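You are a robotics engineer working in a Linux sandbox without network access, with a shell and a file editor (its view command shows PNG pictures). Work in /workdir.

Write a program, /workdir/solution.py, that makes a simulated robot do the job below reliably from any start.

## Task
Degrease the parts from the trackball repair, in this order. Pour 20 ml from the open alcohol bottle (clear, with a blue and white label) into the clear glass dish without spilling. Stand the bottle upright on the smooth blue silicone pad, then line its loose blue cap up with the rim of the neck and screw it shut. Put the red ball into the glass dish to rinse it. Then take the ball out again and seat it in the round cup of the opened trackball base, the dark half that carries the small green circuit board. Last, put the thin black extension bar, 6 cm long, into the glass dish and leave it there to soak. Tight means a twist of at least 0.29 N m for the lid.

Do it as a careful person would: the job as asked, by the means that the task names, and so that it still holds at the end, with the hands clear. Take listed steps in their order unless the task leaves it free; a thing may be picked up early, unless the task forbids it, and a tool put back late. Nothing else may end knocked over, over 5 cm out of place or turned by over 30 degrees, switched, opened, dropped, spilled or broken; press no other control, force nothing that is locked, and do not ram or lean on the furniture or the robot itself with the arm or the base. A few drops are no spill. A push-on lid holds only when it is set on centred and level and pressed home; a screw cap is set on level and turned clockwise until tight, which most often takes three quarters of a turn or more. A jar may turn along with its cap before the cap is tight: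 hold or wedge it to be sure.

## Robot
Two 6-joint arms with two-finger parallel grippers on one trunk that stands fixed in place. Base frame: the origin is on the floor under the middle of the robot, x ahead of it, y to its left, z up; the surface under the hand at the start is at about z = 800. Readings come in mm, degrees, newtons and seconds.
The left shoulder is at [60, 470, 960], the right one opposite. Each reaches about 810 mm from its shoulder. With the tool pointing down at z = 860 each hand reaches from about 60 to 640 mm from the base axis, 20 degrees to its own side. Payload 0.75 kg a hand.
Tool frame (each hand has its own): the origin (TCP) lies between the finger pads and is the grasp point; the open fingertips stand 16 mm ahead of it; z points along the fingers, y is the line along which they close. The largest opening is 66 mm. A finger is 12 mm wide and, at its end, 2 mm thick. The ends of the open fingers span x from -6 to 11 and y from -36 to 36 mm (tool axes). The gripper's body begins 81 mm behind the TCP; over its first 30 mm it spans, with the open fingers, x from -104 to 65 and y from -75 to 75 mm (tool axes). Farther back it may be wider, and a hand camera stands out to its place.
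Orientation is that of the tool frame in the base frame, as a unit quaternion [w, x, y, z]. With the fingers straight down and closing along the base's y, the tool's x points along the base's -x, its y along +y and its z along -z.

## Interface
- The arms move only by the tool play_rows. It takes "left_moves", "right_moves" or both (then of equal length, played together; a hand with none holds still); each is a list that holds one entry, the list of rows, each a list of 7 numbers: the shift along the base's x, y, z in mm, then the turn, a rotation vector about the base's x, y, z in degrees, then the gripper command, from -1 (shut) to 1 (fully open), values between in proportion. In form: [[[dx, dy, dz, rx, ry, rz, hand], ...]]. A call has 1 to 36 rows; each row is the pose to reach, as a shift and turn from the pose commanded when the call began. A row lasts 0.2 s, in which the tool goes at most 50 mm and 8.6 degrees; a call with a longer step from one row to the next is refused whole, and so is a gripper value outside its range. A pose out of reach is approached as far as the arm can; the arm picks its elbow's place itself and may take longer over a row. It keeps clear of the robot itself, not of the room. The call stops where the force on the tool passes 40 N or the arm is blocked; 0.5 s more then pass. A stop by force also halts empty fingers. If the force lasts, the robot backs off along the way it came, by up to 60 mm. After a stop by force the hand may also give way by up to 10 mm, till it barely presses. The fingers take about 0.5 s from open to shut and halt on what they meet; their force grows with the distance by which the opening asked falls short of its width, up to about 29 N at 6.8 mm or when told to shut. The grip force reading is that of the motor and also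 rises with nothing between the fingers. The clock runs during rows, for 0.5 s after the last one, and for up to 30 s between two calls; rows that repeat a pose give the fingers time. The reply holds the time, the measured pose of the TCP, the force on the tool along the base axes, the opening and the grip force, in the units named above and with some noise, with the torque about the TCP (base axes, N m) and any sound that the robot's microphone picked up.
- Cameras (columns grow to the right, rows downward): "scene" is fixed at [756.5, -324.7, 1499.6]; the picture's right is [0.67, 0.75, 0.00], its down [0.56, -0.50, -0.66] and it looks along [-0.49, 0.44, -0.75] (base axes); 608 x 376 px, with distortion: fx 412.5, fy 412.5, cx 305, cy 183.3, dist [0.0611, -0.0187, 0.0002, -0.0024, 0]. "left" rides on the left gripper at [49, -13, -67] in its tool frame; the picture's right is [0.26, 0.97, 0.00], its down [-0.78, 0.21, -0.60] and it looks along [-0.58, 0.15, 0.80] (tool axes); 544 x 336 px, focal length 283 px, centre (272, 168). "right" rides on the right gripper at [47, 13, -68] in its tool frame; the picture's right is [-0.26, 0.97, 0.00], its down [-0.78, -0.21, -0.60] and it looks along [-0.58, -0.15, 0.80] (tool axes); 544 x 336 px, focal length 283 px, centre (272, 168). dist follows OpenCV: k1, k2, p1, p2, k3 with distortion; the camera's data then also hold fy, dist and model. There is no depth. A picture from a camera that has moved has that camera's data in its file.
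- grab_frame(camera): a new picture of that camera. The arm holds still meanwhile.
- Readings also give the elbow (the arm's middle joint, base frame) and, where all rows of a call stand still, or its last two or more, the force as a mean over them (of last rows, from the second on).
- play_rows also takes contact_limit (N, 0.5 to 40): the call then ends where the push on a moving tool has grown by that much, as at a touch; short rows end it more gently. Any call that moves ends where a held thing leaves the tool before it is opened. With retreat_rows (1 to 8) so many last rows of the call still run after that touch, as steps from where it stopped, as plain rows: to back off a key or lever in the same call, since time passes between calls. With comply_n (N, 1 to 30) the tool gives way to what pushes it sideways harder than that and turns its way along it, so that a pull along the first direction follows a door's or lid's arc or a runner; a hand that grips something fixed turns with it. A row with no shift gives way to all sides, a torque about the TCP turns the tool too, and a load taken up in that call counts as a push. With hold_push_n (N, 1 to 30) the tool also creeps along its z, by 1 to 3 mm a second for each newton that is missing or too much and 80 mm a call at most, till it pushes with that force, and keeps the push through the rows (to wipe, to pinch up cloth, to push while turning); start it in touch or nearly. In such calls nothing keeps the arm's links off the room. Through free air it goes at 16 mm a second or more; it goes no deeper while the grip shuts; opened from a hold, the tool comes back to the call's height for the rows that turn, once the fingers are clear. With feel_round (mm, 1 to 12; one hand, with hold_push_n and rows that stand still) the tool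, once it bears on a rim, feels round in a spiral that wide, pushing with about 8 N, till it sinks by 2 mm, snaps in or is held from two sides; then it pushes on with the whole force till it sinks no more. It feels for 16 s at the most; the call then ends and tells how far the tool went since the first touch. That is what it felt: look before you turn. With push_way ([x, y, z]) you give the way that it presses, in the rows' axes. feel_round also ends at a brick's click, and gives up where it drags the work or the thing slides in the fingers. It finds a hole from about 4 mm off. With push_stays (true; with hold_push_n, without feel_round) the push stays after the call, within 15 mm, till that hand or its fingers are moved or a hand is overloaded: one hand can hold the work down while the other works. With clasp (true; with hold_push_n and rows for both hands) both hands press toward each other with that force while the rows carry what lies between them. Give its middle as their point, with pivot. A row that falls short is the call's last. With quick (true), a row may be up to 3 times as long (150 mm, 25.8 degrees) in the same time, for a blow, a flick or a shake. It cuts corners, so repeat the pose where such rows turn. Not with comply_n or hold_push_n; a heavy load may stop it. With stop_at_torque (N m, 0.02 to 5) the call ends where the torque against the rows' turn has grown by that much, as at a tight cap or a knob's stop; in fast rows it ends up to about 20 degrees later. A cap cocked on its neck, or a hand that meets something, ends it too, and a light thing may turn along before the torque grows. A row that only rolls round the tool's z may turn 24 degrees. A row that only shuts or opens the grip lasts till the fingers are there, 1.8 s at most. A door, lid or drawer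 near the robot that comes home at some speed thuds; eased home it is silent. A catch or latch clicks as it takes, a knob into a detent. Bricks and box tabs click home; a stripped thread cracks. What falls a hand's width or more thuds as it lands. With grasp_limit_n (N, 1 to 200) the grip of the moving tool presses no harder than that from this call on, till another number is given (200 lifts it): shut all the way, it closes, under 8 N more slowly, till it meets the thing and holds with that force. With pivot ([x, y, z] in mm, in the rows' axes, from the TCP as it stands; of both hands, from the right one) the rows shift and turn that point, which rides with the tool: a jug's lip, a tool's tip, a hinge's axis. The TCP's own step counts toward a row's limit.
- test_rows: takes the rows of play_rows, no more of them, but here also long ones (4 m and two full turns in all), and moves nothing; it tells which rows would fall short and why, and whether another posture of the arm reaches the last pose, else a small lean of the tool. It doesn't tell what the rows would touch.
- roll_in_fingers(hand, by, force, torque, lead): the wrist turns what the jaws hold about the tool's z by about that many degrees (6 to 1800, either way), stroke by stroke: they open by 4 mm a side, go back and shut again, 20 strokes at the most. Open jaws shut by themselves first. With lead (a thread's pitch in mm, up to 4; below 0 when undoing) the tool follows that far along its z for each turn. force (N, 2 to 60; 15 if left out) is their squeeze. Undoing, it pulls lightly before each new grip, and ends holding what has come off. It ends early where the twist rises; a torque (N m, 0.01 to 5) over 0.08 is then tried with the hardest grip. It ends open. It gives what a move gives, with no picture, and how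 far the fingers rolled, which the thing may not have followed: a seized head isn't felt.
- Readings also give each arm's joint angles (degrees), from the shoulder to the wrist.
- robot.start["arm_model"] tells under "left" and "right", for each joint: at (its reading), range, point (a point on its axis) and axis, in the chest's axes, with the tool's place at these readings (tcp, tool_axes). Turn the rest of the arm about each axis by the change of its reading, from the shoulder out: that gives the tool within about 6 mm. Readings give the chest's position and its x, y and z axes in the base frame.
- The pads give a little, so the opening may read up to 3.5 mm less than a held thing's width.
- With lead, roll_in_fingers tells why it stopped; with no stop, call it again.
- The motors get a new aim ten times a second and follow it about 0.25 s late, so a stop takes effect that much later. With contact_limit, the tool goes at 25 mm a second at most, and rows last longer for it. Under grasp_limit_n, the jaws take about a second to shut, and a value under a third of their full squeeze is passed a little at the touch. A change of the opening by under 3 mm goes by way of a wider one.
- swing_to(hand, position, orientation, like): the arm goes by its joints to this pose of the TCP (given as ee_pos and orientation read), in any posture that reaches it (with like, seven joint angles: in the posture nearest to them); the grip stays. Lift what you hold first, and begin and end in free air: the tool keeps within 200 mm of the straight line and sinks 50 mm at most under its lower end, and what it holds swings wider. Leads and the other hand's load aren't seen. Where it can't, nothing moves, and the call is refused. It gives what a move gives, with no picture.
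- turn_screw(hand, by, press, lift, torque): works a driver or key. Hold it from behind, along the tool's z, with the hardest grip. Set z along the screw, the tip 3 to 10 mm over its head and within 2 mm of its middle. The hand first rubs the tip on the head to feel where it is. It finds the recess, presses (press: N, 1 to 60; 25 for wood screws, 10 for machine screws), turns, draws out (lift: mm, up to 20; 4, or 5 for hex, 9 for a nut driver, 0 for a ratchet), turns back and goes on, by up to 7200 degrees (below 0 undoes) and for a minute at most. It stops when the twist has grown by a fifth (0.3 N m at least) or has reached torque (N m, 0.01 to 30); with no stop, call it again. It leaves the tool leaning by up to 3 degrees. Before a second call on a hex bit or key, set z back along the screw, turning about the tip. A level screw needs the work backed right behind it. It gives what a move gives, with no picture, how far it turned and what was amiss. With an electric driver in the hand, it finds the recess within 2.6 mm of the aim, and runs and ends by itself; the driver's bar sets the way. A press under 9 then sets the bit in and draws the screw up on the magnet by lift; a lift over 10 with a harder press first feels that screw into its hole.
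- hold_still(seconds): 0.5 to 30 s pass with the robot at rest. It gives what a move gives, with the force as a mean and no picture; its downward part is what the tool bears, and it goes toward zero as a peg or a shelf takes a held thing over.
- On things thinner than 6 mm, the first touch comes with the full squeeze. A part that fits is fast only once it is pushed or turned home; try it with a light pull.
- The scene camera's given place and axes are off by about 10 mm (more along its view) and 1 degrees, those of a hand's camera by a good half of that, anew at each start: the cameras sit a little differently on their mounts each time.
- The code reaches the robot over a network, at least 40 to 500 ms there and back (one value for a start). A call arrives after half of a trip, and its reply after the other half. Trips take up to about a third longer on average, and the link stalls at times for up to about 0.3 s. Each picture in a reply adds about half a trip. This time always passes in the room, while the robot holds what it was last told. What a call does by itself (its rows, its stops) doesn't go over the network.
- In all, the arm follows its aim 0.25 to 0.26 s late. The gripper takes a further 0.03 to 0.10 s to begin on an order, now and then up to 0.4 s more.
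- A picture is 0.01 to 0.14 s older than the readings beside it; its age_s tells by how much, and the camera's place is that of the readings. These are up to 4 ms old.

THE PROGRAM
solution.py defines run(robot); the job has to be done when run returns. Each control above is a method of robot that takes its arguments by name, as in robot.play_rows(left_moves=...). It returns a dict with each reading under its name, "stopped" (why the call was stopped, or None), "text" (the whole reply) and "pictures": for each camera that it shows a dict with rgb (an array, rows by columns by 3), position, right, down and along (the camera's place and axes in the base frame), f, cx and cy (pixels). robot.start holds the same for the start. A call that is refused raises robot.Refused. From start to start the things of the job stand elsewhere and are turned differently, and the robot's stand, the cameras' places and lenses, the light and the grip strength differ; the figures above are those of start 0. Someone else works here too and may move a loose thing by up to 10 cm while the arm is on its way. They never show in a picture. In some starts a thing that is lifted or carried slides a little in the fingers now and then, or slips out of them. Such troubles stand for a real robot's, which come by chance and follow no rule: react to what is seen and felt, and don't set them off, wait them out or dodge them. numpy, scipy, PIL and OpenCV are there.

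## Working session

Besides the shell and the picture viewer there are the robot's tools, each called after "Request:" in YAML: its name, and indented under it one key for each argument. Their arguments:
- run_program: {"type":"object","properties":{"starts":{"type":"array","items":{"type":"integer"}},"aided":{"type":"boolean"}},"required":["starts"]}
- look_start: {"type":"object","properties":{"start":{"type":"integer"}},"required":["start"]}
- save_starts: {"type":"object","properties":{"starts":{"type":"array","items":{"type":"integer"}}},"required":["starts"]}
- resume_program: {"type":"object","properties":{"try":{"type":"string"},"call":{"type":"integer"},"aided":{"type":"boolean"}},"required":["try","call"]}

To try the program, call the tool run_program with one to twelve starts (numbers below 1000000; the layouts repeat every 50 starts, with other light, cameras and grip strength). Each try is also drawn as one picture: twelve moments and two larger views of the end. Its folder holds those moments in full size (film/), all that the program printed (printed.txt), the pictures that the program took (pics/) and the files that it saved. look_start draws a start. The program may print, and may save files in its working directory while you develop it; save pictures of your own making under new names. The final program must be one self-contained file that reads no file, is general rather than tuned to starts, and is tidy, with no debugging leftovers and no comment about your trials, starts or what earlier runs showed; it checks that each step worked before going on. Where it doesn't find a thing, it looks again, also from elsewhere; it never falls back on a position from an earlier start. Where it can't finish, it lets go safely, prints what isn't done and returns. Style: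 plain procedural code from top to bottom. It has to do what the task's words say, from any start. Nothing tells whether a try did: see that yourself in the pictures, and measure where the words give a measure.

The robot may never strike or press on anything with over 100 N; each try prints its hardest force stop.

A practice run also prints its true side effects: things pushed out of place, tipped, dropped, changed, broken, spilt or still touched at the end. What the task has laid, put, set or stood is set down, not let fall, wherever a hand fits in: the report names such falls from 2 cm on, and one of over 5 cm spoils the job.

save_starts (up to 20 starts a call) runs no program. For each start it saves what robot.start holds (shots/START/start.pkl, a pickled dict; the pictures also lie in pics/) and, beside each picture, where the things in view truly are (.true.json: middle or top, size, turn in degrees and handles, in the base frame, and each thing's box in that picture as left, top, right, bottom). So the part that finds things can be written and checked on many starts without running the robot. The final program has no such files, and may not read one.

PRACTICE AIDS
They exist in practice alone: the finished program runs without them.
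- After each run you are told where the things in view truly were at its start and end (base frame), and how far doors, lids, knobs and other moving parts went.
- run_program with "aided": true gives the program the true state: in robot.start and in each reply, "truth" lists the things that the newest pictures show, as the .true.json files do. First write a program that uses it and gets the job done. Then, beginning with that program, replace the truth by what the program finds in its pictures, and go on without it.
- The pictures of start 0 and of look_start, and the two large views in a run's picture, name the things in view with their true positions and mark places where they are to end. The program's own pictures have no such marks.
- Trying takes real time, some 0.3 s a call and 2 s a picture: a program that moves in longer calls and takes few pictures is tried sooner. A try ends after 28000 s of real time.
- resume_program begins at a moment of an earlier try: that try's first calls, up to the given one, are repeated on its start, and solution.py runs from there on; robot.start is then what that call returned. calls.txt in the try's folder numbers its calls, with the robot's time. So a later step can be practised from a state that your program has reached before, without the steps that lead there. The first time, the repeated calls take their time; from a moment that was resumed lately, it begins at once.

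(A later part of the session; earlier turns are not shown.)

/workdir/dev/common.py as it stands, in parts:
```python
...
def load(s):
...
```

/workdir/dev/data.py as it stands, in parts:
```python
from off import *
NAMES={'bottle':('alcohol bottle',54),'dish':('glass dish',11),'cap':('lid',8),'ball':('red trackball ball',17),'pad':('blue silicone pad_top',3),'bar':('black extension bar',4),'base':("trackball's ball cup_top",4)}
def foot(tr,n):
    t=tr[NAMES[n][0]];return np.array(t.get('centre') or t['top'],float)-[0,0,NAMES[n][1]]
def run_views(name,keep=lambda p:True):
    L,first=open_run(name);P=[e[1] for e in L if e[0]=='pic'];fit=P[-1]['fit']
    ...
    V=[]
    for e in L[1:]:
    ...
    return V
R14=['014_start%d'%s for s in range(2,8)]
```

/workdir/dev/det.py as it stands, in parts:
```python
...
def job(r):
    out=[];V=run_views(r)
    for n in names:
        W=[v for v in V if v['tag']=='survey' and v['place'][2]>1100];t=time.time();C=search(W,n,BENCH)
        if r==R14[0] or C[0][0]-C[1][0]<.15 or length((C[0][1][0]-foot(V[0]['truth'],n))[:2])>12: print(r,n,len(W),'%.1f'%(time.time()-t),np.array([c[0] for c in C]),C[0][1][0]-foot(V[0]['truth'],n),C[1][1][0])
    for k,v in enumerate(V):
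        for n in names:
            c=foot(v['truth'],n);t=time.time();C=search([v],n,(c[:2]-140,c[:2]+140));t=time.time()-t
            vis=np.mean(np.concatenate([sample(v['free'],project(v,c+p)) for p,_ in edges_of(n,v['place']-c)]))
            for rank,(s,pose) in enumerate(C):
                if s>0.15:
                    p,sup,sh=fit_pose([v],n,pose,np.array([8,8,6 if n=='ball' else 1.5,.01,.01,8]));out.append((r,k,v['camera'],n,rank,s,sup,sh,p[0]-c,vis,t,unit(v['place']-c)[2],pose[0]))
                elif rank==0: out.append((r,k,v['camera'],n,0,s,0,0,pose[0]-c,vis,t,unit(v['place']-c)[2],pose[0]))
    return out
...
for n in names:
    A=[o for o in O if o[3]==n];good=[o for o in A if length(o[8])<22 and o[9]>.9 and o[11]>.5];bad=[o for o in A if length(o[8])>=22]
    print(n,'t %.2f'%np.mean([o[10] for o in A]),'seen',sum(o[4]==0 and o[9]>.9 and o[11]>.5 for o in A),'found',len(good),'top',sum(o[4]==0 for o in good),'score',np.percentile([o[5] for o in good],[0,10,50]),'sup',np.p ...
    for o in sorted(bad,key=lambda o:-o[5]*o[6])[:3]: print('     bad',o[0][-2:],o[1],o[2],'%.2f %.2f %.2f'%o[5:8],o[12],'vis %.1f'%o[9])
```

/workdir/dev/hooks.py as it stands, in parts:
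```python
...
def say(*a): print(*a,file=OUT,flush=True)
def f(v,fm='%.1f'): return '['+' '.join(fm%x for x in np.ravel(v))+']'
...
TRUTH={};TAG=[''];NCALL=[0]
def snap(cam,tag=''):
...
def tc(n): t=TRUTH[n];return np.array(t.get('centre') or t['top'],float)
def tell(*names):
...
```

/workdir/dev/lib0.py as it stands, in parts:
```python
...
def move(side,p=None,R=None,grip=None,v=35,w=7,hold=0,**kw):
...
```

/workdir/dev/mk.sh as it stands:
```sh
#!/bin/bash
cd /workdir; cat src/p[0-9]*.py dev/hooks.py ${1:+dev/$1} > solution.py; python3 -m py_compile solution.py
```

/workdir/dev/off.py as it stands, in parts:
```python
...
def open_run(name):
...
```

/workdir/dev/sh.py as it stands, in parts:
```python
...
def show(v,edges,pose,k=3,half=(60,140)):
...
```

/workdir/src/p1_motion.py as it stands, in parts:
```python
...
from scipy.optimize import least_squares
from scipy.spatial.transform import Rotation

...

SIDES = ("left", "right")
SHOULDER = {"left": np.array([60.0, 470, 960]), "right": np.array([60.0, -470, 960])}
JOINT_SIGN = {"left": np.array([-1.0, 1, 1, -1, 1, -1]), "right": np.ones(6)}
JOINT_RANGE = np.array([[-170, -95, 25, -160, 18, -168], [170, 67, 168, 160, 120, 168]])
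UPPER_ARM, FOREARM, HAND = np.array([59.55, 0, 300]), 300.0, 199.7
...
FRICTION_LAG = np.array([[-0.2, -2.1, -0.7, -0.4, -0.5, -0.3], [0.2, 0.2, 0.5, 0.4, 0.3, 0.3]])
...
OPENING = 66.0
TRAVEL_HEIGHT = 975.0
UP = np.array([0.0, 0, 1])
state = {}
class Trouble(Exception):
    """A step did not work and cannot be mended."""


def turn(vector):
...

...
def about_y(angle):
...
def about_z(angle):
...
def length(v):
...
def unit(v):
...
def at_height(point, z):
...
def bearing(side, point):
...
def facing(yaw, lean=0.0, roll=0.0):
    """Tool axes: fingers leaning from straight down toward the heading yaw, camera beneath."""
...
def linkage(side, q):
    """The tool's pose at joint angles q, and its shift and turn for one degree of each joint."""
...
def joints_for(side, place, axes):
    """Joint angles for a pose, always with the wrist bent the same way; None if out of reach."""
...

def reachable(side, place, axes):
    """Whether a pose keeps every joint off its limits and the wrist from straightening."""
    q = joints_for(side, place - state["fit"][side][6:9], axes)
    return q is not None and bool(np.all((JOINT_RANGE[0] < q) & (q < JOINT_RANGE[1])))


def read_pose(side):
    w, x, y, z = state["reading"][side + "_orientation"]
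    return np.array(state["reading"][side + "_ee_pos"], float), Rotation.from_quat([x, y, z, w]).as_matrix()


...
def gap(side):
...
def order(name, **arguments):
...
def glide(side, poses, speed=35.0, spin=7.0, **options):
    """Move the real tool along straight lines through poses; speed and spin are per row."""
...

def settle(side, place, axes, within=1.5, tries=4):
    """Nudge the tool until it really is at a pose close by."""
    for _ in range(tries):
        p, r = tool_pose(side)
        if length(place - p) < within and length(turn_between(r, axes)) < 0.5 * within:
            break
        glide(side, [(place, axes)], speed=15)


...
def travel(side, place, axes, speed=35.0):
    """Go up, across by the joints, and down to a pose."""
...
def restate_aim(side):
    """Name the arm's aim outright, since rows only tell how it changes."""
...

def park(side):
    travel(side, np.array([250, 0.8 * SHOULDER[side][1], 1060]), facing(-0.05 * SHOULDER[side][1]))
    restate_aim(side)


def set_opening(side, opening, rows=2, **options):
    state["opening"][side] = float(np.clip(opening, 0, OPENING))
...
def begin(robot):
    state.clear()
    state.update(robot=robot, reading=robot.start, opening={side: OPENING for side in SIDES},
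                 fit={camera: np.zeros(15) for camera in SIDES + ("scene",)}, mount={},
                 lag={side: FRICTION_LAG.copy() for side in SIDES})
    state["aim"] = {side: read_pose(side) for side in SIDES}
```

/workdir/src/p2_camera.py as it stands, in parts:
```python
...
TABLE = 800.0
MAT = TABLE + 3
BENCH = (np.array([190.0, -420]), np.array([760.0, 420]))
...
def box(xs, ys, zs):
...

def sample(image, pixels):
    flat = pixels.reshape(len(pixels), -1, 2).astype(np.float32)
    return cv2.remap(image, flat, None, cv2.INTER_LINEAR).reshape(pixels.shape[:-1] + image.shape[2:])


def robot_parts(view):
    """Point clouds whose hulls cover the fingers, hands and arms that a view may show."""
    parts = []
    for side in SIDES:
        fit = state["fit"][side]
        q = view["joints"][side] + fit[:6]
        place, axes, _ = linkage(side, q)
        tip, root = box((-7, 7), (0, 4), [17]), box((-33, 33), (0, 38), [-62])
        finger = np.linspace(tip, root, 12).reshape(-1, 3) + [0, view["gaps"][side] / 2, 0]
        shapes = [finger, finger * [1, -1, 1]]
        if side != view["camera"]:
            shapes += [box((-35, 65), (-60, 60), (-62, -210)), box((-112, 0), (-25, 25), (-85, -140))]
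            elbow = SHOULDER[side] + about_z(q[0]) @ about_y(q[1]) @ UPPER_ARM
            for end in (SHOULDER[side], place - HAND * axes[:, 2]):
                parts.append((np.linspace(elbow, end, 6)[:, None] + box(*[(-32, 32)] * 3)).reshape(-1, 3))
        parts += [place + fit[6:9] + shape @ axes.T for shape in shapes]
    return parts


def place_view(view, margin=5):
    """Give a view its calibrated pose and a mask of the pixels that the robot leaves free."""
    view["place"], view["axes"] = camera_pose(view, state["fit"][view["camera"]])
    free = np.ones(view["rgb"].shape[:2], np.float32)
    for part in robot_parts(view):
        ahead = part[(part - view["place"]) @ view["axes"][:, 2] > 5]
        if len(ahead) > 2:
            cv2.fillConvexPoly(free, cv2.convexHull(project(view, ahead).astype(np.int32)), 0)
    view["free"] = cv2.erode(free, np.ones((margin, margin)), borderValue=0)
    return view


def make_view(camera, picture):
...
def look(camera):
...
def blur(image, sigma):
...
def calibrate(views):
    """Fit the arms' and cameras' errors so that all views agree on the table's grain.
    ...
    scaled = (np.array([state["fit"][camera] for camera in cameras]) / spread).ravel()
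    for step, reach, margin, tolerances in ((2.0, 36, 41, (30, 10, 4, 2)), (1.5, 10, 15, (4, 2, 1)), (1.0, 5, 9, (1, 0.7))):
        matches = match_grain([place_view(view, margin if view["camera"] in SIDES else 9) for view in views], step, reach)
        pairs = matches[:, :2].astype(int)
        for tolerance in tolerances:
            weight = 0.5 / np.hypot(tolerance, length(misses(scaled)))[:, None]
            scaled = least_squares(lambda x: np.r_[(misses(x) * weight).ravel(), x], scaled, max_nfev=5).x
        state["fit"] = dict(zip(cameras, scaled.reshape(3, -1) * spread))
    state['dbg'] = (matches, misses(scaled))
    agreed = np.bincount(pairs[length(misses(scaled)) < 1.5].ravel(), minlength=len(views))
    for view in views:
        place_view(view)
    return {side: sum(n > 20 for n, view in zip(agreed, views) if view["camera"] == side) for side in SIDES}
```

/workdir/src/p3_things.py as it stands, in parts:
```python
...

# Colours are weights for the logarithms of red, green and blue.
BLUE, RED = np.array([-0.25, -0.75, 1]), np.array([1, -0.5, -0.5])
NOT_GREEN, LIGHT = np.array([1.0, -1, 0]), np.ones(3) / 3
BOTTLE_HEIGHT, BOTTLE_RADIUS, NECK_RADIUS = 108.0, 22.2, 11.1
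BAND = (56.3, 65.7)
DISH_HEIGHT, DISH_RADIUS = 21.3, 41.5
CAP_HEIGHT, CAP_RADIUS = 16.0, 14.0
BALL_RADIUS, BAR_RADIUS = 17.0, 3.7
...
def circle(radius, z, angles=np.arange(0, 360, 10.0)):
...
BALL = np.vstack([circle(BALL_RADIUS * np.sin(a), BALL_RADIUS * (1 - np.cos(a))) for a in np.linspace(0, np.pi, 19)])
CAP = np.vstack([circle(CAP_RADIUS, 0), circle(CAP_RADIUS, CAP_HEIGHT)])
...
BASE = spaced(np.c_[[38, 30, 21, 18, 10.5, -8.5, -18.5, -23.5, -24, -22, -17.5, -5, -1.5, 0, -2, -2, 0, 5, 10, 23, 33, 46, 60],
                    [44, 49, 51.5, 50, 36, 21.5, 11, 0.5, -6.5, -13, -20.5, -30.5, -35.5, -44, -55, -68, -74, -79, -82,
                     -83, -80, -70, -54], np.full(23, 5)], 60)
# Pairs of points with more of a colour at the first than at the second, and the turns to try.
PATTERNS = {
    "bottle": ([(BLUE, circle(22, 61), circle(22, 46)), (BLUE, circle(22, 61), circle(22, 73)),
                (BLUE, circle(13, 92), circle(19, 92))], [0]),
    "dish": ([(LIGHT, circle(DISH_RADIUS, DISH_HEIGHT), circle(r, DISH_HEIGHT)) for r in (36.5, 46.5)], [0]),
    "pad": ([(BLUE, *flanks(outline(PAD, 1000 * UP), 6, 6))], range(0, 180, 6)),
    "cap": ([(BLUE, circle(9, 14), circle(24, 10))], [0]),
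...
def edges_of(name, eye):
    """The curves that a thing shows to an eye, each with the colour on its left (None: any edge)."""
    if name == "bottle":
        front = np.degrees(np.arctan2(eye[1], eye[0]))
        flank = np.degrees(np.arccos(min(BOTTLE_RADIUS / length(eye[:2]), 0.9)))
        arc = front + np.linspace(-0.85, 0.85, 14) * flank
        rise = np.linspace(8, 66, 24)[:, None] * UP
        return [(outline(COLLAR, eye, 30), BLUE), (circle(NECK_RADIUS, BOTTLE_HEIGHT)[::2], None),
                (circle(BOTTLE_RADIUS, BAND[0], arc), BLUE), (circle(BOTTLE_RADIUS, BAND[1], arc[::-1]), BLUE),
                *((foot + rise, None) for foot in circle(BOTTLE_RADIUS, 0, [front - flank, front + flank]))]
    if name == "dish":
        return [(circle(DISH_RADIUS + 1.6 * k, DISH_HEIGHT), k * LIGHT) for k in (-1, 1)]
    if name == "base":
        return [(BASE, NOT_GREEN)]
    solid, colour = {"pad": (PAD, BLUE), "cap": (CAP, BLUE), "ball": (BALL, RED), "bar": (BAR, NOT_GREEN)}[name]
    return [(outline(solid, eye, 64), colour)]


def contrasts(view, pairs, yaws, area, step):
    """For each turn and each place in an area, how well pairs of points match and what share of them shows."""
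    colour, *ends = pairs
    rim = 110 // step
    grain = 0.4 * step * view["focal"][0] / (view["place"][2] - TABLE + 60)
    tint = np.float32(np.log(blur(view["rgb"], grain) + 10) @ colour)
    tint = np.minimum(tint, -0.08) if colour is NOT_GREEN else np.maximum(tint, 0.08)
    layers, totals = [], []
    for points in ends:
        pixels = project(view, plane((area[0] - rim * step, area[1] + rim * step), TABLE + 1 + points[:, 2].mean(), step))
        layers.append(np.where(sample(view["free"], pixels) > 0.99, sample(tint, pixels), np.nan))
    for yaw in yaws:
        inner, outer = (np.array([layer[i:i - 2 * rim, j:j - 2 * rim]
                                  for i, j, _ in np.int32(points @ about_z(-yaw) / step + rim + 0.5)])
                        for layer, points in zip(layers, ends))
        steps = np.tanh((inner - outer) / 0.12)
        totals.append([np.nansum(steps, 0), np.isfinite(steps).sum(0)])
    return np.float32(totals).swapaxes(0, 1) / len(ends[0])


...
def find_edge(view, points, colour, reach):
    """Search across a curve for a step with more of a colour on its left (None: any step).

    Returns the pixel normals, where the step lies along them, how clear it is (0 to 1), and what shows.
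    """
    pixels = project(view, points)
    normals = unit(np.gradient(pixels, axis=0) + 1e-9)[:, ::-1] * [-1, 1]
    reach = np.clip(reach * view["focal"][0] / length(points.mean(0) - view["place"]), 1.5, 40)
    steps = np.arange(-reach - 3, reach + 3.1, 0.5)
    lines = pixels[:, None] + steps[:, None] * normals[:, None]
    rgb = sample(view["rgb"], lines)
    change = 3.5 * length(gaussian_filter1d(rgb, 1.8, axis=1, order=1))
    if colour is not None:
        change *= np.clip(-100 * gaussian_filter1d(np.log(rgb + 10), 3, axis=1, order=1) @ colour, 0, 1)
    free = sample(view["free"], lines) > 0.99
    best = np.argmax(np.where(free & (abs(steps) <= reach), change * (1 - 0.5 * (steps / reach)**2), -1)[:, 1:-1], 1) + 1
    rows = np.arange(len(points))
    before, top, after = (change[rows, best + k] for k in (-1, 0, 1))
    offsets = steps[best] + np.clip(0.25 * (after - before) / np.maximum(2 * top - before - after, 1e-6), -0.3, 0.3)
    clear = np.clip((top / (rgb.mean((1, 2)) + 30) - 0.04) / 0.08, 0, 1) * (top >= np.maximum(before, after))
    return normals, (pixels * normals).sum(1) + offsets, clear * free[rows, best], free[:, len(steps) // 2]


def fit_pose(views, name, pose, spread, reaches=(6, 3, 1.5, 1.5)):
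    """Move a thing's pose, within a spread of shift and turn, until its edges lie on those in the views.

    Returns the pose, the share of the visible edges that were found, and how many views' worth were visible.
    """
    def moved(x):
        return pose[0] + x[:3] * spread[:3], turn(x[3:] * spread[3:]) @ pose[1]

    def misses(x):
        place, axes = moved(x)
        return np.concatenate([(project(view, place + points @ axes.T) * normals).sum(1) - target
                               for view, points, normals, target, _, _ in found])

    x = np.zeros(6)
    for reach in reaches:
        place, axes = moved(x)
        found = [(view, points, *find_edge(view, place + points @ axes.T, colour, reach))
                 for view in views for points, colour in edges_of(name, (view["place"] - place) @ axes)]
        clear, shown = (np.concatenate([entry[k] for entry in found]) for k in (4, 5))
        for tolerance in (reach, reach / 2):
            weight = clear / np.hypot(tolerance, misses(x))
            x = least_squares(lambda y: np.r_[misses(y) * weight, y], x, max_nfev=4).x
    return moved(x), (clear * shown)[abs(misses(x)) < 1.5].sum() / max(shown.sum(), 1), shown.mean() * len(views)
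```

```bash
cd /workdir && python3 - <<'E'
s=open('src/p3_things.py').read()
a=s.index('# Colours are');b=s.index('BOTTLE_HEIGHT, B')
s=s[:a]+'''# A colour is the least of some mixes of log red, green and blue, and counts between two bounds.
BLUE, RED = ([[0, -1, 1], [-1, 1, 0]], 0.04, 1), ([[1, -1.5, 0.5]], 0.12, 0.5)
NOT_GREEN, LIGHT, DARK = ([[1, -1, 0]], -0.36, -0.12), ([[0.3] * 3], 0, 9), ([[-0.3] * 3], -9, 0)
'''+s[b:]
s=s.replace('''    tint = np.float32(np.log(blur(view["rgb"], grain) + 10) @ colour)
    tint = np.minimum(tint, -0.08) if colour is NOT_GREEN else np.maximum(tint, 0.08)
''','''    image = tint(blur(view["rgb"], grain), colour)
''').replace('sample(tint, pixels)','sample(image, pixels)')
s=s.replace('def contrasts(','''def tint(rgb, colour):
    mixes, low, high = colour
    return np.float32(np.clip((np.log(rgb + 10) @ np.transpose(mixes)).min(-1), low, high))


def contrasts(''')
s=s.replace('np.clip(-100 * gaussian_filter1d(np.log(rgb + 10), 3, axis=1, order=1) @ colour, 0, 1)','np.clip(-70 * gaussian_filter1d(tint(rgb, colour), 3, axis=1, order=1), 0, 1)')
s=s.replace('[(circle(DISH_RADIUS + 1.6 * k, DISH_HEIGHT), k * LIGHT) for k in (-1, 1)]','[(circle(DISH_RADIUS + 1.6, DISH_HEIGHT), LIGHT), (circle(DISH_RADIUS - 1.6, DISH_HEIGHT), DARK)]')
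s=s.replace('np.tanh((inner - outer) / 0.12)','np.tanh((inner - outer) / 0.1)')
open('src/p3_things.py','w').write(s)
E
cd dev; sed -i 's/bad=\[o for o in A if length(o\[8\])>=22\]/bad=[o for o in A if length(o[8])>=25 and o[11]>.6]/; s/\[:3\]: print/[:2]: print/; s/C=search(W,n,BENCH)/C=search(W,n,BENCH,4 if n in ("pad","base") else 2)/' det.py; OMP_NUM_THREADS=1 timeout 570 python3 det.py
```

```text
014_start2 bottle 5 0.7 [0.33 0.15 0.13] [1. 4. 1.] [496.  12. 801.]
014_start2 dish 5 0.4 [0.99 0.22 0.22] [4. 5. 1.] [654. -20. 801.]
014_start2 pad 5 0.8 [0.96 0.37 0.35] [-2.  4.  1.] [414. 156. 801.]
014_start2 cap 5 0.2 [0.95 0.55 0.5 ] [-2.  8.  1.] [664. 122. 801.]
014_start2 ball 5 0.2 [0.89 0.31 0.23] [ 4.  6. -6.] [ 596. -138.  801.]
014_start2 base 5 2.1 [0.9  0.62 0.6 ] [ 3.  9. -2.] [418.   8. 801.]
014_start2 bar 5 3.1 [0.74 0.65 0.59] [ 6.  8. -2.] [488.  62. 801.]
014_start6 bar 5 3.0 [0.71 0.67 0.64] [ 6.  2. -2.] [494.  96. 801.]
014_start3 bottle 5 0.7 [0.26 0.12 0.12] [4. 1. 1.] [418.   6. 801.]
014_start5 bar 5 2.9 [0.63 0.6  0.59] [-60. 146.  -2.] [610.  70. 801.]
bottle t 0.05 seen 56 found 56 top 53 score [0.07 0.23 0.36] sup [0.   0.46 0.62]
     bad t6 18 scene 0.35 0.22 1.00 [439. -72. 801.] vis 0.3
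     bad t4 27 scene 0.23 0.29 1.00 [338. -30. 801.] vis 1.0
dish t 0.02 seen 40 found 40 top 40 score [0.82 0.89 1.  ] sup [0.54 0.64 0.8 ]
     bad t3 12 right 0.35 0.33 1.00 [525.  15. 801.] vis 0.0
     bad t4 18 scene 0.30 0.27 1.00 [ 440. -224.  801.] vis 1.0
pad t 0.09 seen 31 found 35 top 30 score [0.31 0.46 0.95] sup [0.28 0.43 0.76]
     bad t5 6 left 0.42 0.56 0.67 [424. 174. 801.] vis 0.8
     bad t4 6 left 0.42 0.55 0.59 [416. 178. 801.] vis 0.6
cap t 0.02 seen 90 found 93 top 80 score [0.21 0.7  0.98] sup [0.02 0.43 0.64]
     bad t4 18 scene 0.54 0.31 1.00 [380.  86. 801.] vis 1.0
     bad t4 27 scene 0.65 0.23 1.00 [478.  86. 801.] vis 1.0
ball t 0.01 seen 52 found 55 top 47 score [0.17 0.26 1.  ] sup [0.02 0.07 0.59]
     bad t3 11 right 0.35 0.44 0.42 [ 618. -274.  801.] vis 0.6
     bad t6 16 right 0.47 0.32 0.48 [598. -98. 801.] vis 0.0
base t 0.26 seen 42 found 41 top 40 score [0.58 0.92 0.95] sup [0.33 0.47 0.58]
     bad t5 0 left 0.73 0.40 1.00 [661.  17. 801.] vis 1.0
     bad t3 25 left 0.68 0.40 1.00 [657.  61. 801.] vis 1.0
bar t 0.08 seen 72 found 75 top 69 score [0.49 0.76 0.94] sup [0.28 0.41 0.62]
     bad t5 0 left 0.78 0.70 1.00 [614.  72. 801.] vis 0.2
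     bad t5 27 scene 0.80 0.63 1.00 [608.  70. 801.] vis 1.0
```

```bash
cd /workdir && cat dev/e5.py | tail -22 | cut -c1-230; grep -n "right" runs/011_start0/out.txt | head -8 | cut -c1-200
```

```text
    go('left',g,R,8,n=1.2);set_opening('left',0);where('left',g,R)
    go('left',g+[0,0,25],R,15)
    s=np.array([455,195,812.]);R2=facing(bearing('left',s),15);g2=s-R2[:,2]*10
    go('left',g2+[0,0,20],R2);go('left',g2-[0,0,1],R2,6,free=False);tell('lid');set_opening('left',46);tell('lid')
    go('left',g2+[0,0,40],R2);snap('left','cap');c=tc('lid');R3=facing(bearing('left',c),0);g3=at_height(c,824)
    go('left',g3+[0,0,25],R3,n=1.5);go('left',g3,R3,8,n=1.2);set_opening('left',0);where('left',g3,R3);tell('lid')
    go('left',g3+[0,0,130],R3,25);snap('left','cap');tell('lid')
    R=facing(bearing('right',b),73);g=at_height(b,863)
    swing('right',g-70*R[:,2]+[0,0,30],R,-1)
    go('right',at_height(g-60*R[:,2],868),R,n=2);go('right',g,R,12,n=1.5);set_opening('right',0);where('right',g,R);snap('right','held');tell('alcohol bottle')
    go('right',g+[0,0,25],R,15)
    s=np.array([395,112,866.]);R=facing(bearing('right',s),73)
    go('right',s+[0,0,20],R,20,n=1.5);go('right',s-[0,0,2],R,5,free=False);tell('alcohol bottle')
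    set_opening('right',66);tell('alcohol bottle')
    b=tc('alcohol bottle');R=facing(bearing('right',s),85);g=at_height(b,869)-4*R[:,2]
    go('right',g,R,10,4,n=1);set_opening('right',0);where('right',g,R);snap('right','hold');tell('alcohol bottle')
    b=tc('alcohol bottle');R=facing(bearing('left',b)+90,0)
    go('left',at_height(b,965),R);snap('scene','over')
    go('left',at_height(b,942),R,8,n=0.8);snap('left','over');snap('right','over');tell('lid','alcohol bottle')
    for z in (935,930,926,921,916,912,908):
        go('left',at_height(b,z),R,4,free=False);tell('lid')
    snap('left','on');snap('right','on');snap('scene','on');tell('lid','alcohol bottle');where('right')
1:  @ 44  right [397.8 114.3 869.5] err [1.3 -0.2 0.8] [0.1 -0.2 -0.4] q [61 52 84 -3 -40 -2] lag [0.09 -0.33 -0.73 -0.03 -0.42 0.10] F [-5.3 -11.8 7.7] M [-0.35 0.18 0.03] gap 65.9
2:  @ 46   settled right [397.1 114.6 868.5] err [0.6 -0.0 -0.3] [-0.2 -0.1 -0.1] q [61 52 84 -3 -39 -2] lag [0.13 -0.94 0.24 -0.26 -0.18 0.53] F [1.9 2.9 1.2] M [0.19 -0.19 0.08] gap 65.9
3:  @ 47  right [396.6 114.5 868.3] err [0.2 -0.1 -0.4] [-0.1 0.2 0.2] q [61 52 84 -4 -39 -1] lag [0.20 -0.90 0.17 0.28 -0.22 -0.20] F [2.7 3.2 1.3] M [-0.41 0.13 0.07] gap 40.2
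```

```bash
cd /workdir && python3 - <<'E'
s=open('src/p1_motion.py').read()
s=s.replace('from scipy.spatial.transform','from scipy.spatial import ConvexHull\nfrom scipy.spatial.transform')
s=s.replace('"""A step did not work and cannot be mended."""','"""A step did not work."""')
a=s.index('def reachable(');b=s.index('def read_pose')
s=s[:a]+'''def joint_room(side, place, axes):
    """Degrees to spare at the tightest joint; below zero, the pose is out of reach."""
    q = joints_for(side, place - state["fit"][side][6:9], axes)
    return -90.0 if q is None else (np.minimum(q - JOINT_RANGE[0], JOINT_RANGE[1] - q) * [1, 2, 1, 2, 2, 3]).min()


'''+s[b:]
s=s.replace('''def settle(side''','''def move(side, poses, speed=20.0, spin=5.0, **options):
    if not glide(side, poses, speed, spin, **options):
        raise Trouble("the %s arm was stopped" % side)


def settle(side''').replace('''        glide(side, [(place, axes)], speed=15)''','''        move(side, [(place, axes)], speed=15)''')
s=s.replace('''def park(side):
    travel(side, np.array([250, 0.8 * SHOULDER[side][1], 1060]), facing(-0.05 * SHOULDER[side][1]))
    restate_aim(side)
''','''def park(side):
    place = np.array([250, 0.8 * SHOULDER[side][1], 1060])
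    if length(tool_pose(side)[0] - place) > 25:
        travel(side, place, facing(-0.05 * SHOULDER[side][1]))
        restate_aim(side)
''')
s=s.replace('SIDES = ("left", "right")\n','SIDES = ("left", "right")\nOTHER = {"left": "right", "right": "left"}\n')
s=s.replace("lag={side: FRICTION_LAG.copy() for side in SIDES})","lag={side: FRICTION_LAG.copy() for side in SIDES}, things={}, held={})")
open('src/p1_motion.py','w').write(s)

s=open('src/p2_camera.py').read()
a=s.index('def robot_parts(');b=s.index('def place_view')
s=s[:a]+'''def hand_parts(opening):
    """Convex point clouds in tool axes that cover the two fingers, the body with the camera, and its rear block."""
    tip, root = box((-7, 7), (0, 4), [17]), box((-33, 33), (0, 38), [-62])
    finger = np.linspace(tip, root, 12).reshape(-1, 3) + [0, opening / 2, 0]
    return [finger, finger * [1, -1, 1], box((-35, 65), (-60, 60), (-62, -210)), box((-112, 0), (-25, 25), (-85, -140))]


def robot_parts(view):
    """Point clouds whose hulls cover the fingers, hands and arms that a view may show."""
    parts = []
    for side in SIDES:
        fit = state["fit"][side]
        q = view["joints"][side] + fit[:6]
        place, axes, _ = linkage(side, q)
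        shapes = hand_parts(view["gaps"][side])
        if side == view["camera"]:
            shapes = shapes[:2]
        else:
            elbow = SHOULDER[side] + about_z(q[0]) @ about_y(q[1]) @ UPPER_ARM
            for end in (SHOULDER[side], place - HAND * axes[:, 2]):
                parts.append((np.linspace(elbow, end, 6)[:, None] + box(*[(-32, 32)] * 3)).reshape(-1, 3))
        parts += [place + fit[6:9] + shape @ axes.T for shape in shapes]
    return parts


'''+s[b:]
s=s.replace("    state['dbg'] = (matches, misses(scaled))\n","")
open('src/p2_camera.py','w').write(s)

s=open('src/p3_things.py').read()
s=s.replace('def fit_pose(views, name, pose, spread, reaches=(6, 3, 1.5, 1.5)):','def fit_pose(views, name, pose, spread, frame=np.eye(3), reaches=(6, 3, 1.5, 1.5)):')
s=s.replace("within a spread of shift and turn, until its edges lie on those in the views.","within a spread of shift and turn in a frame, until its edges lie on those seen.")
s=s.replace('return pose[0] + x[:3] * spread[:3], turn(x[3:] * spread[3:]) @ pose[1]','return pose[0] + frame @ (x[:3] * spread[:3]), turn(frame @ (x[3:] * spread[3:])) @ pose[1]')
open('src/p3_things.py','w').write(s)
E
cat > src/p4_hands.py <<'E'


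# ---------------------------------------------------------------- looking and grasping

# Poses (place, yaw, lean, roll) of the right hand, mirrored for the left, that turn every joint over the table.
SURVEY = [((260, -250, 1080), 30, -10, 0), ((280, -130, 985), 15, 25, 0), ((390, -60, 985), -60, 0, 0),
          ((430, -60, 985), 50, 10, 0), ((450, -20, 985), 50, 35, -130), ((430, -170, 1000), 160, 0, 0),
          ((300, -130, 1040), 90, -10, 0), ((340, -220, 980), 95, 35, 0), ((470, -150, 980), 40, 45, 140)]
LEAST_SCORE = {"bottle": 0.15, "dish": 0.6, "pad": 0.6, "cap": 0.7, "ball": 0.6, "base": 0.8, "bar": 0.8}
LEAST_SUPPORT = 0.4
GRIP_HEIGHT = {"bottle": 58.0, "cap": CAP_HEIGHT / 2, "ball": BALL_RADIUS, "bar": BAR_RADIUS}
GRIP_WIDTH = {"bottle": 2 * BOTTLE_RADIUS, "cap": 2 * CAP_RADIUS, "ball": 2 * BALL_RADIUS, "bar": 2 * BAR_RADIUS}
GRIP_OPENING = {"bottle": OPENING, "cap": 46, "ball": 46, "bar": 26}
COMFORT = 24.0


def place_of(name):
    return state["things"][name][0]


def grip_point(name, pose=None):
    place, axes = pose or state["things"][name]
    return place + GRIP_HEIGHT[name] * axes[:, 2]


def apart(a, b):
    return length((a - b)[:2])


def obstacles(but):
    """Points on the known things that stand up from the bench."""
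    shapes = {"bottle": np.vstack([circle(BOTTLE_RADIUS if z < 80 else CAP_RADIUS, z) for z in range(15, 116, 20)]),
              "dish": circle(DISH_RADIUS, DISH_HEIGHT), "cap": CAP, "ball": BALL[::7], "base": BASE + 5 * UP}
    return np.vstack([np.zeros((1, 3))] + [place + shapes[name] @ axes.T for name, (place, axes) in state["things"].items()
                                           if name in shapes and name not in but])


def best_plan(plans, opening=OPENING, but=()):
    """Of plans (side, poses, ...) the first that is comfortably reached and clear of obstacles, else the best."""
    parts = hand_parts(opening)
    faces = [ConvexHull(part).equations for part in parts]
    points = obstacles(but)

    def room(side, place, axes):
        local = (points - place) @ axes
        clear = min((local @ face[:, :3].T + face[:, 3]).max(1).min() for face in faces)
        above = place[2] + (np.vstack(parts[2:]) @ axes[2]).min() - MAT
        return min(joint_room(side, place, axes), 2 * clear, 4 * above)

    best, most = None, 0
    for plan in plans:
        least = COMFORT
        for pose in plan[1]:
            least = min(least, room(plan[0], *pose))
            if least <= most:
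                break
        if least > most:
            best, most = plan, least
        if most == COMFORT:
            break
    return best, most


def choose(plans, opening=OPENING, but=()):
    plan, _ = best_plan(plans, opening, but)
    if plan is None:
        raise Trouble("no hand can get there")
    return plan


def aiming(side, target, axes, distance):
    """The tool pose with these axes that puts a target in the middle of the hand's picture."""
    mount, mount_axes = state["mount"][side]
    return target - axes @ (mount + distance * mount_axes[:, 2]), axes


def vantages(target, sides):
    """Plans that look steeply down on a target from travelling height."""
    for side in sides:
        inward = np.sign(SHOULDER[side][1])
        for swing, lean, roll in [(0, lean, k * 145) for lean in (30, 45, 60, 72) for k in (-inward, inward)] + [
                (swing, lean, 0) for lean in (-10, 5) for swing in (0, 50, -50)]:
            axes = facing(bearing(side, target) + swing, lean, roll)
            near, far = (aiming(side, target, axes, distance)[0][2] for distance in (0, 1))
            yield side, [aiming(side, target, axes, (TRAVEL_HEIGHT - near) / (far - near))]


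def spot(name, view, near):
    """Look for a thing round a place in one view, and note its pose if it is there."""
    for score, pose in search([view], name, (near[:2] - 140, near[:2] + 140)):
        if score > LEAST_SCORE[name]:
            pose, support, shown = fit_pose([view], name, pose, [8, 8, 6 if name == "ball" else 1.5, 0, 0, 8])
            if support > LEAST_SUPPORT and shown > 0.75:
                state["things"][name] = pose
                return True
    return False


def guesses(name):
    """Where to look for a thing: where it was last seen, where the scene camera suggests, then all over."""
    if name in state["things"]:
        yield place_of(name)
    for side in SIDES:
        park(side)
    yield from (pose[0] for _, pose in search([look("scene")], name, BENCH, 4 if name in ("pad", "base") else 2))
    yield from (np.array([x, y, TABLE]) for x in (330.0, 560) for y in (-280, -90, 90, 280))


def locate(name, side="right"):
    """Find a thing with a hand's camera, by choice that of the given side."""
    for guess in guesses(name):
        plans = list(vantages(at_height(guess, TABLE + GRIP_HEIGHT.get(name, 10)), (side, OTHER[side])))
        for _ in range(2):
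            plan, _ = best_plan(plans)
            if plan:
                hand, (pose,) = plan
                park(OTHER[hand])
                travel(hand, *pose)
                if spot(name, look(hand), guess):
                    return place_of(name)
                plans = [other for other in plans if length(other[1][0][0] - pose[0]) > 90]
    raise Trouble("the %s is nowhere to be seen" % name)


def survey():
    """Calibrate the arms and cameras on the table's grain, and note roughly where the things are."""
    views = [make_view(camera, picture) for camera, picture in state["robot"].start["pictures"].items()]
    for side in SIDES:
        restate_aim(side)
    for side, mirror in (("left", -1), ("right", 1)):
        park(OTHER[side])
        for place, yaw, lean, roll in SURVEY:
            travel(side, np.array(place, float) * [1, mirror, 1], facing(mirror * yaw, lean, mirror * roll))
            views.append(look(side))
    park("right")
    views.append(look("scene"))
    if min(calibrate(views).values()) < 7:
        raise Trouble("the cameras' pictures do not agree")
    overviews = [view for view in views if view["place"][2] > TABLE + 280]
    for name in PATTERNS:
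        state["things"][name] = search(overviews, name, BENCH, 4 if name in ("pad", "base") else 2)[0][1]


def confirm(side, name):
    """Refine a thing's pose from close by, and return how far that moved its grip point."""
    before = grip_point(name)
    pose, support, shown = fit_pose([look(side)], name, state["things"][name], [4, 4, 3 if name == "ball" else 0.7, 0, 0, 3])
    if support < LEAST_SUPPORT or shown < 0.3:
        raise Trouble("the %s is no longer where it was" % name)
    state["things"][name] = pose
    return grip_point(name) - before


def grips(side, name):
    return abs(gap(side) - (GRIP_WIDTH[name] - 1.5)) < 4


def approach(place, axes):
    """The pose from which the fingers advance on a grasp."""
    return place - 55 * axes[:, 2] + 8 * UP, axes


def grasp(side, name, place, axes):
    """Close the fingers on a thing, having made sure on the way in that it is still there."""
    park(OTHER[side]) if OTHER[side] not in state["held"] else None
    set_opening(side, GRIP_OPENING[name])
    travel(side, *approach(place, axes))
    place = place + confirm(side, name)
    close = place - 24 * axes[:, 2]
    move(side, [(close, axes)], 12)
    settle(side, close, axes, 3)
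    place = place + confirm(side, name)
    move(side, [(place, axes)], 8, free=name != "bar")
    if name != "bar":
        settle(side, place, axes)
    set_opening(side, 0)
    if not grips(side, name):
        raise Trouble("the fingers missed the %s" % name)
    thing, thing_axes = state["things"][name]
    place, axes = tool_pose(side)
    centred = thing - axes[:, 1] * ((grip_point(name) - place) @ axes[:, 1])
    state["held"][side] = {"name": name, "pose": ((centred - place) @ axes, axes.T @ thing_axes), "from": (place, axes)}


def held_pose(side):
    place, axes = tool_pose(side)
    offset, relative = state["held"][side]["pose"]
    return place + axes @ offset, axes @ relative


def check_hold(side, helpers=()):
    """Make sure that a thing is still in the fingers, and see how it sits there now."""
    name = state["held"][side]["name"]
    if not grips(side, name):
        raise Trouble("the %s slipped out of the fingers" % name)
    place, axes = tool_pose(side)
    views = [look(camera) for camera in (side, *helpers)]
    pose, support, _ = fit_pose(views, name, held_pose(side), [5, 1.5, 5, 2, 8, 2], axes, (9, 6, 3, 1.5, 1.5))
    if support < 0.3:
        raise Trouble("the %s does not sit in the fingers as it should" % name)
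    state["held"][side]["pose"] = (pose[0] - place) @ axes, axes.T @ pose[1]


def holding_at(side, point, axes):
    """The tool pose with these axes that brings the held thing's grip point to a point."""
    held = state["held"][side]
    return point - axes @ grip_point(held["name"], held["pose"]), axes


def release(side):
    """Open the fingers and draw them back."""
    name = state["held"][side]["name"]
    middle, axes = grip_point(name, held_pose(side)), held_pose(side)[1]
    state["things"][name] = middle - GRIP_HEIGHT[name] * UP, about_z(np.degrees(np.arctan2(axes[1, 0], axes[0, 0])))
    del state["held"][side]
    set_opening(side, GRIP_OPENING[name])
    move(side, [approach(*tool_pose(side))], 12)
E
python3 - <<'E'
s=open('/workdir/src/p3_things.py').read()
s=s.replace('''    def moved(x):
        return pose[0] + frame @ (x[:3] * spread[:3]), turn(frame @ (x[3:] * spread[3:])) @ pose[1]
''','''    def moved(x):
        axes = turn(frame @ (x[3:] * spread[3:])) @ pose[1]
        return pose[0] + frame @ (x[:3] * spread[:3]) + MIDDLE[name] * (pose[1] - axes)[:, 2], axes
''')
s=s.replace('# Pairs of points with','''MIDDLE = {"bottle": 58.0, "dish": 10.0, "pad": 3.0, "cap": CAP_HEIGHT / 2, "ball": BALL_RADIUS, "base": 5.0, "bar": BAR_RADIUS}
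# Pairs of points with''')
open('/workdir/src/p3_things.py','w').write(s)
s=open('/workdir/src/p4_hands.py').read()
s=s.replace('GRIP_HEIGHT = {"bottle": 58.0, "cap": CAP_HEIGHT / 2, "ball": BALL_RADIUS, "bar": BAR_RADIUS}\n','').replace('GRIP_HEIGHT.get(name, 10)','MIDDLE[name]').replace('GRIP_HEIGHT','MIDDLE')
open('/workdir/src/p4_hands.py','w').write(s)
E
cat > /workdir/src/p5_task.py <<'E'


# ---------------------------------------------------------------- the steps

BOTTLE_LEAN = 55.0


def take_bottle():
    locate("bottle")
    place = at_height(place_of("bottle"), place_of("bottle")[2] + MIDDLE["bottle"])
    headings = [bearing("right", place) + swing for swing in (30, 25, 35, 20, 45, 15, 55, 10, 0, 65)]
    poses = [(place, facing(heading, lean)) for lean in (BOTTLE_LEAN, 65, 72) for heading in headings]
    _, (_, (place, axes)) = choose((("right", [approach(*pose), pose]) for pose in poses), but=["bottle"])
    state["things"]["bottle"] = place_of("bottle"), about_z(heading_of(axes[:, 2]))
    grasp("right", "bottle", place, axes)
    move("right", [(place + 32 * UP, axes)], 12)
    check_hold("right")


def heading_of(direction):
    return np.degrees(np.arctan2(direction[1], direction[0]))


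def tipping(mouth, heading, tilt, lift=30.0):
    """The tool pose that tips the held bottle toward a heading, its mouth over a place and its heel at a height."""
    axes = about_z(heading) @ about_y(tilt)
    height = TABLE + lift + BOTTLE_HEIGHT * axes[2, 2] - BOTTLE_RADIUS * axes[2, 0]
    middle = at_height(mouth, height) - (BOTTLE_HEIGHT - MIDDLE["bottle"]) * axes[:, 2]
    return holding_at("right", middle, axes @ state["held"]["right"]["pose"][1].T)


def bottle_now():
    """The held bottle's mouth, heading and tilt."""
    foot, axes = held_pose("right")
    heading = heading_of(np.cross(axes[:, 1], UP))
    return foot + BOTTLE_HEIGHT * axes[:, 2], heading, np.degrees(np.arctan2(-axes[2, 0], axes[2, 2]))


def bottle_path(mouth, heading, tilt):
    start = bottle_now()
    return [tipping(*(a + (b - a) * share for a, b in zip(start, (mouth, heading, tilt)))) for share in np.linspace(0, 1, 9)[1:]]


def pour_plans(dish):
    for swing in (0, 10, -10, 20, -20, 30, -30):
        heading = bearing("left", dish) + 90 + swing
        mouth = dish - 8 * about_z(heading)[:, 0]
        yield "right", bottle_path(mouth, heading, 60) + [tipping(mouth, heading, 85)], mouth, heading


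def stand_plans(pad):
    for pull in (15, 30):
        foot = pad + pull * unit(at_height(SHOULDER["right"] - pad, 0))
        for swing in (30, 25, 35, 20, 45, 15, 55, 10, 0):
            heading = bearing("right", foot) + swing
            yield "right", bottle_path(foot, heading, 0) + [tipping(foot, heading, 0, 0)], foot, heading


def stand_bottle(spot_on_bench):
    _, path, foot, heading = choose(stand_plans(spot_on_bench), but=["bottle"])
    move("right", path[:-1], 15, 4)
    check_hold("right")
    level = foot[2] - TABLE
    move("right", [tipping(foot, heading, 0, level + 10)], 8)
    settle("right", *tipping(foot, heading, 0, level + 8))
    move("right", [tipping(foot, heading, 0, level - 2)], 4, free=False)
    release("right")
E
cd /workdir/dev; python3 - <<'E'
s=open('hooks.py').read()
s+='''
_fit=fit_pose
NAMES={'bottle':('alcohol bottle',54),'dish':('glass dish',11),'cap':('lid',8),'ball':('red trackball ball',17),'pad':('blue silicone pad_top',3),'bar':('black extension bar',3.7),'base':("trackball's ball cup_top",4)}
def fit_pose(views,name,pose,*a,**k):
    r=_fit(views,name,pose,*a,**k);p,R=r[0];n,h=NAMES[name];c=p+h*R[:,2]
    say('  fit',NCALL[0],name,''.join(v['camera'][0] for v in views),f(c),'moved',f(c-pose[0]-h*pose[1][:,2]),'tilt %.1f'%np.degrees(np.arccos(min(R[2,2],1))),'sup %.2f vis %.2f'%r[1:],*(['err',f(c-tc(n)),'T',TRUTH[n].get('tilt')] if n in TRUTH else []))
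    return r
_search=search
def search(views,name,*a):
    r=_search(views,name,*a);say('  search',NCALL[0],name,len(views),' '.join('%.2f%s'%(s,f(p[0][:2],'%.0f')) for s,p in r));return r
_best=best_plan
def best_plan(*a,**k):
    r=_best(*a,**k)
    if r[1]<COMFORT: say('  room %.1f'%r[1],r[0] and r[0][0],traceback.extract_stack()[-2].name,traceback.extract_stack()[-3].name)
    return r
'''
open('hooks.py','w').write(s)
E
cat > t.py <<'E'
from data import *
import collections
L,first=open_run('014_start3')
for s in range(40):
    _,tr=load(s);state['things']={n:(foot(tr,n),np.eye(3)) for n in NAMES}
    place=place_of('bottle')+58*UP
    headings = [bearing("right", place) + swing for swing in (30, 25, 35, 20, 45, 15, 55, 10, 0, 65)]
    plan,m=best_plan((("right",[approach(place,facing(h,l)),(place,facing(h,l))],h,l) for l in (55,65,72) for h in headings),but=['bottle'])
    if not plan: print(s,'NO');continue
    h,l=plan[2:];axes=plan[1][1][1]
    state['held']['right']={'name':'bottle','pose':(-58*UP@axes,axes.T@about_z(h))}
    tool_pose=lambda side:(place+32*UP,axes)
    p2,m2=best_plan(pour_plans(place_of('dish')),but=['bottle'])
    if not p2: print(s,'NO pour',place,l,m);continue
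    tool_pose=lambda side:p2[1][-2]
    p3,m3=best_plan(stand_plans(place_of('pad')+3*UP),but=['bottle'])
    if min(m,m2,m3)<20 or l!=55: print(s,place[:2],'sw %.0f lean %d room %.0f | pour sw %.0f room %.0f'%(h-bearing('right',place),l,m,p2[3]-bearing('left',place_of('dish'))-90,m2),p3 and '| stand %s sw %.0f room %.0f'%(p3[2][:2].round(),p3[3]-bearing('right',p3[2]),m3))
E
python3 t.py
```

```text
0 [317.  31.] sw 30 lean 55 room 24 | pour sw 0 room 24 | stand [405. 124.] sw 35 room 18
3 [254. 117.] sw 30 lean 55 room 24 | pour sw 0 room 24 | stand [406. 174.] sw 20 room 12
4 [296. -36.] sw 30 lean 55 room 24 | pour sw 0 room 24 | stand [405. 124.] sw 35 room 18
5 [309. -29.] sw 30 lean 55 room 24 | pour sw 0 room 24 | stand [405. 124.] sw 35 room 18
6 [357. -22.] sw 30 lean 55 room 24 | pour sw 0 room 24 | stand [405. 124.] sw 35 room 18
8 [327. -63.] sw 30 lean 55 room 24 | pour sw -30 room 24 | stand [405. 124.] sw 35 room 18
9 [264.  23.] sw 30 lean 55 room 24 | pour sw 0 room 24 | stand [405. 124.] sw 35 room 18
10 [278.  -1.] sw 30 lean 55 room 24 | pour sw 0 room 24 | stand [405. 124.] sw 35 room 18
11 [304. 108.] sw 30 lean 55 room 24 | pour sw 0 room 24 | stand [405. 124.] sw 35 room 18
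13 [312. 138.] sw 30 lean 55 room 24 | pour sw 0 room 24 | stand [405. 124.] sw 35 room 18
14 [291.  78.] sw 30 lean 55 room 24 | pour sw 0 room 24 | stand [405. 124.] sw 35 room 18
15 [354. -75.] sw 30 lean 55 room 24 | pour sw -30 room 23 | stand [405. 124.] sw 35 room 18
16 [384.  23.] sw 30 lean 55 room 24 | pour sw 0 room 24 | stand [405. 124.] sw 35 room 18
18 [262.  95.] sw 30 lean 55 room 24 | pour sw 0 room 24 | stand [406. 174.] sw 20 room 12
19 NO pour [ 350. -104.  858.] 55 24.0
20 [324. 168.] sw 30 lean 55 room 24 | pour sw 0 room 24 | stand [406. 174.] sw 20 room 12
21 [276. 129.] sw 30 lean 55 room 24 | pour sw -20 room 24 | stand [406. 174.] sw 20 room 12
22 [368.  44.] sw 30 lean 55 room 24 | pour sw 0 room 24 | stand [405. 124.] sw 35 room 18
23 [ 331. -127.] sw 30 lean 55 room 24 | pour sw -30 room 12 | stand [405. 124.] sw 35 room 18
26 [270. -32.] sw 30 lean 55 room 24 | pour sw 0 room 24 | stand [405. 124.] sw 35 room 18
27 [353. -11.] sw 30 lean 55 room 24 | pour sw 0 room 24 | stand [405. 124.] sw 35 room 18
28 [280.  17.] sw 30 lean 55 room 24 | pour sw 0 room 24 | stand [405. 124.] sw 35 room 18
29 [279.   3.] sw 30 lean 55 room 24 | pour sw 0 room 24 | stand [405. 124.] sw 35 room 18
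30 [372.  28.] sw 30 lean 55 room 24 | pour sw 0 room 24 | stand [405. 124.] sw 35 room 18
31 [365.  29.] sw 30 lean 55 room 24 | pour sw 0 room 24 | stand [405. 124.] sw 35 room 18
33 [308.  40.] sw 30 lean 55 room 24 | pour sw 0 room 24 | stand [405. 124.] sw 35 room 18
35 [328.   2.] sw 30 lean 55 room 24 | pour sw 0 room 24 | stand [405. 124.] sw 35 room 18
36 [281.  18.] sw 30 lean 55 room 24 | pour sw 0 room 24 | stand [405. 124.] sw 35 room 18
37 [267.  37.] sw 30 lean 55 room 24 | pour sw 0 room 24 | stand [406. 174.] sw 20 room 12
38 [245.  67.] sw 30 lean 55 room 24 | pour sw 0 room 24 | stand [405. 124.] sw 35 room 18
39 [298.  -3.] sw 30 lean 55 room 24 | pour sw -30 room 7 | stand [406. 174.] sw 20 room 12
```

```bash
cd /workdir && python3 - <<'E'
s=open('src/p5_task.py').read()
a=s.index('def bottle_path(');b=s.index('def stand_bottle')
s=s[:a]+'''def bottle_path(*stations):
    """Tool poses that take the held bottle through stations (mouth, heading, tilt)."""
    return [tipping(*(a + (b - a) * share for a, b in zip(start, end)))
            for start, end in zip((bottle_now(), *stations), stations) for share in np.linspace(0, 1, 7)[1:]]


def pour_plans(dish):
    """The heading changes only while the bottle is tipped, when the wrist is well bent."""
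    for swing in (0, 10, -10, 20, -20, 30, -30):
        heading = bearing("left", dish) + 90 + swing
        mouth = dish - 8 * about_z(heading)[:, 0]
        path = bottle_path((mouth, bottle_now()[1], 45), (mouth, heading, 55), (mouth, heading, 65))
        yield "right", path + [tipping(mouth, heading, 85)], mouth, heading


def stand_plans(middle):
    mouth, _, tilt = bottle_now()
    for pull in (15, 30):
        foot = middle + pull * unit(at_height(SHOULDER["right"] - middle, 0))
        for swing in (30, 25, 35, 20, 45, 15, 55, 10, 0):
            heading = bearing("right", foot) + swing
            path = bottle_path((mouth, heading, min(tilt, 45)), (foot, heading, 0))
            yield "right", path + [tipping(foot, heading, 0, 0)], foot, heading


'''+s[b:]
open('src/p5_task.py','w').write(s)
E
cd dev; sed -i 's/if min(m,m2,m3)<20 or/if min(m,m2,m3+9)<20 or/' t.py; python3 t.py
cat > e9.py <<'E'
def inspect(tag):
    locate('bottle');b=place_of('bottle');az=TRUTH['alcohol bottle']['yaw']+90;t=b+[0,0,50]
    def plans():
        for off in (0,15,-15,30,-30,45,-45,60,-60):
            for side in SIDES: yield side,[aiming(side,t,facing(az+180+off,54-d),150) for d in (40,28,16)]
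    plan,m=best_plan(plans())
    if not plan: return say('NO INSPECT')
    side,P=plan;park(OTHER[side]);travel(side,*P[0]);snap(side,tag)
    for p in P[1:]: move(side,[p]);snap(side,tag)
    move(side,[P[0]])
def dishpics(tag):
    d=at_height(place_of('dish'),806)
    plan,m=best_plan(('right',[aiming('right',d,facing(bearing('right',d)+sw,54-dn),170) for dn in (45,30,20)]) for sw in (-35,-50,35,-65,50))
    if not plan: return say('NO DISH')
    side,P=plan;park('left');travel(side,*P[0]);snap(side,tag)
    for p in P[1:]: move(side,[p]);snap(side,tag)
    move(side,[P[0]])
def pour(final,wait):
    locate('dish');d=place_of('dish');take_bottle();tell('alcohol bottle')
    _,path,mouth,heading=choose(pour_plans(d),but=['bottle'])
    move('right',path[:-1],15,4)
    t=at_height(mouth-35*about_z(heading)[:,0],848)
    _,(o,)=choose(('left',[aiming('left',t,facing(heading-90,54-dn),dist)]) for dist in (215,240,270) for dn in (24,16))
    travel('left',*o);TAG[0]='tip';check_hold('right',['left']);say(bottle_now());tell('alcohol bottle')
    move('right',[tipping(mouth,heading,th) for th in np.arange(66,final+.1,.5)],5,.6,rest=3);TAG[0]='pour%d'%final;check_hold('right',['left']);say('POUR',final,wait,bottle_now());tell('alcohol bottle')
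    for k in range(wait//5):
        order('hold_still',seconds=4);snap('left','wait%d'%final)
    move('right',[tipping(mouth,heading,60)],10,3);snap('left','after%d'%final);tell('alcohol bottle');park('left')
    stand_bottle(at_height(place_of('pad'),MAT));tell('alcohol bottle')
def exp(robot):
    TAG[0]='survey';survey();TAG[0]=''
    inspect('level0');dishpics('dish0')
    k=int(tc('alcohol bottle')[0])%2
    for final,wait in [((79,25),(81,25),(83,25)),((82,5),(82,30),(85,20))][k]:
        pour(final,wait);inspect('level%d_%d'%(final,wait));dishpics('dish%d_%d'%(final,wait))
E
./mk.sh e9.py
```

```text
19 NO pour [ 350. -104.  858.] 55 24.0
23 [ 331. -127.] sw 30 lean 55 room 24 | pour sw -30 room 12 | stand [412. 137.] sw 25 room 24
39 [298.  -3.] sw 30 lean 55 room 24 | pour sw -30 room 7 | stand [406. 174.] sw 15 room 13
```

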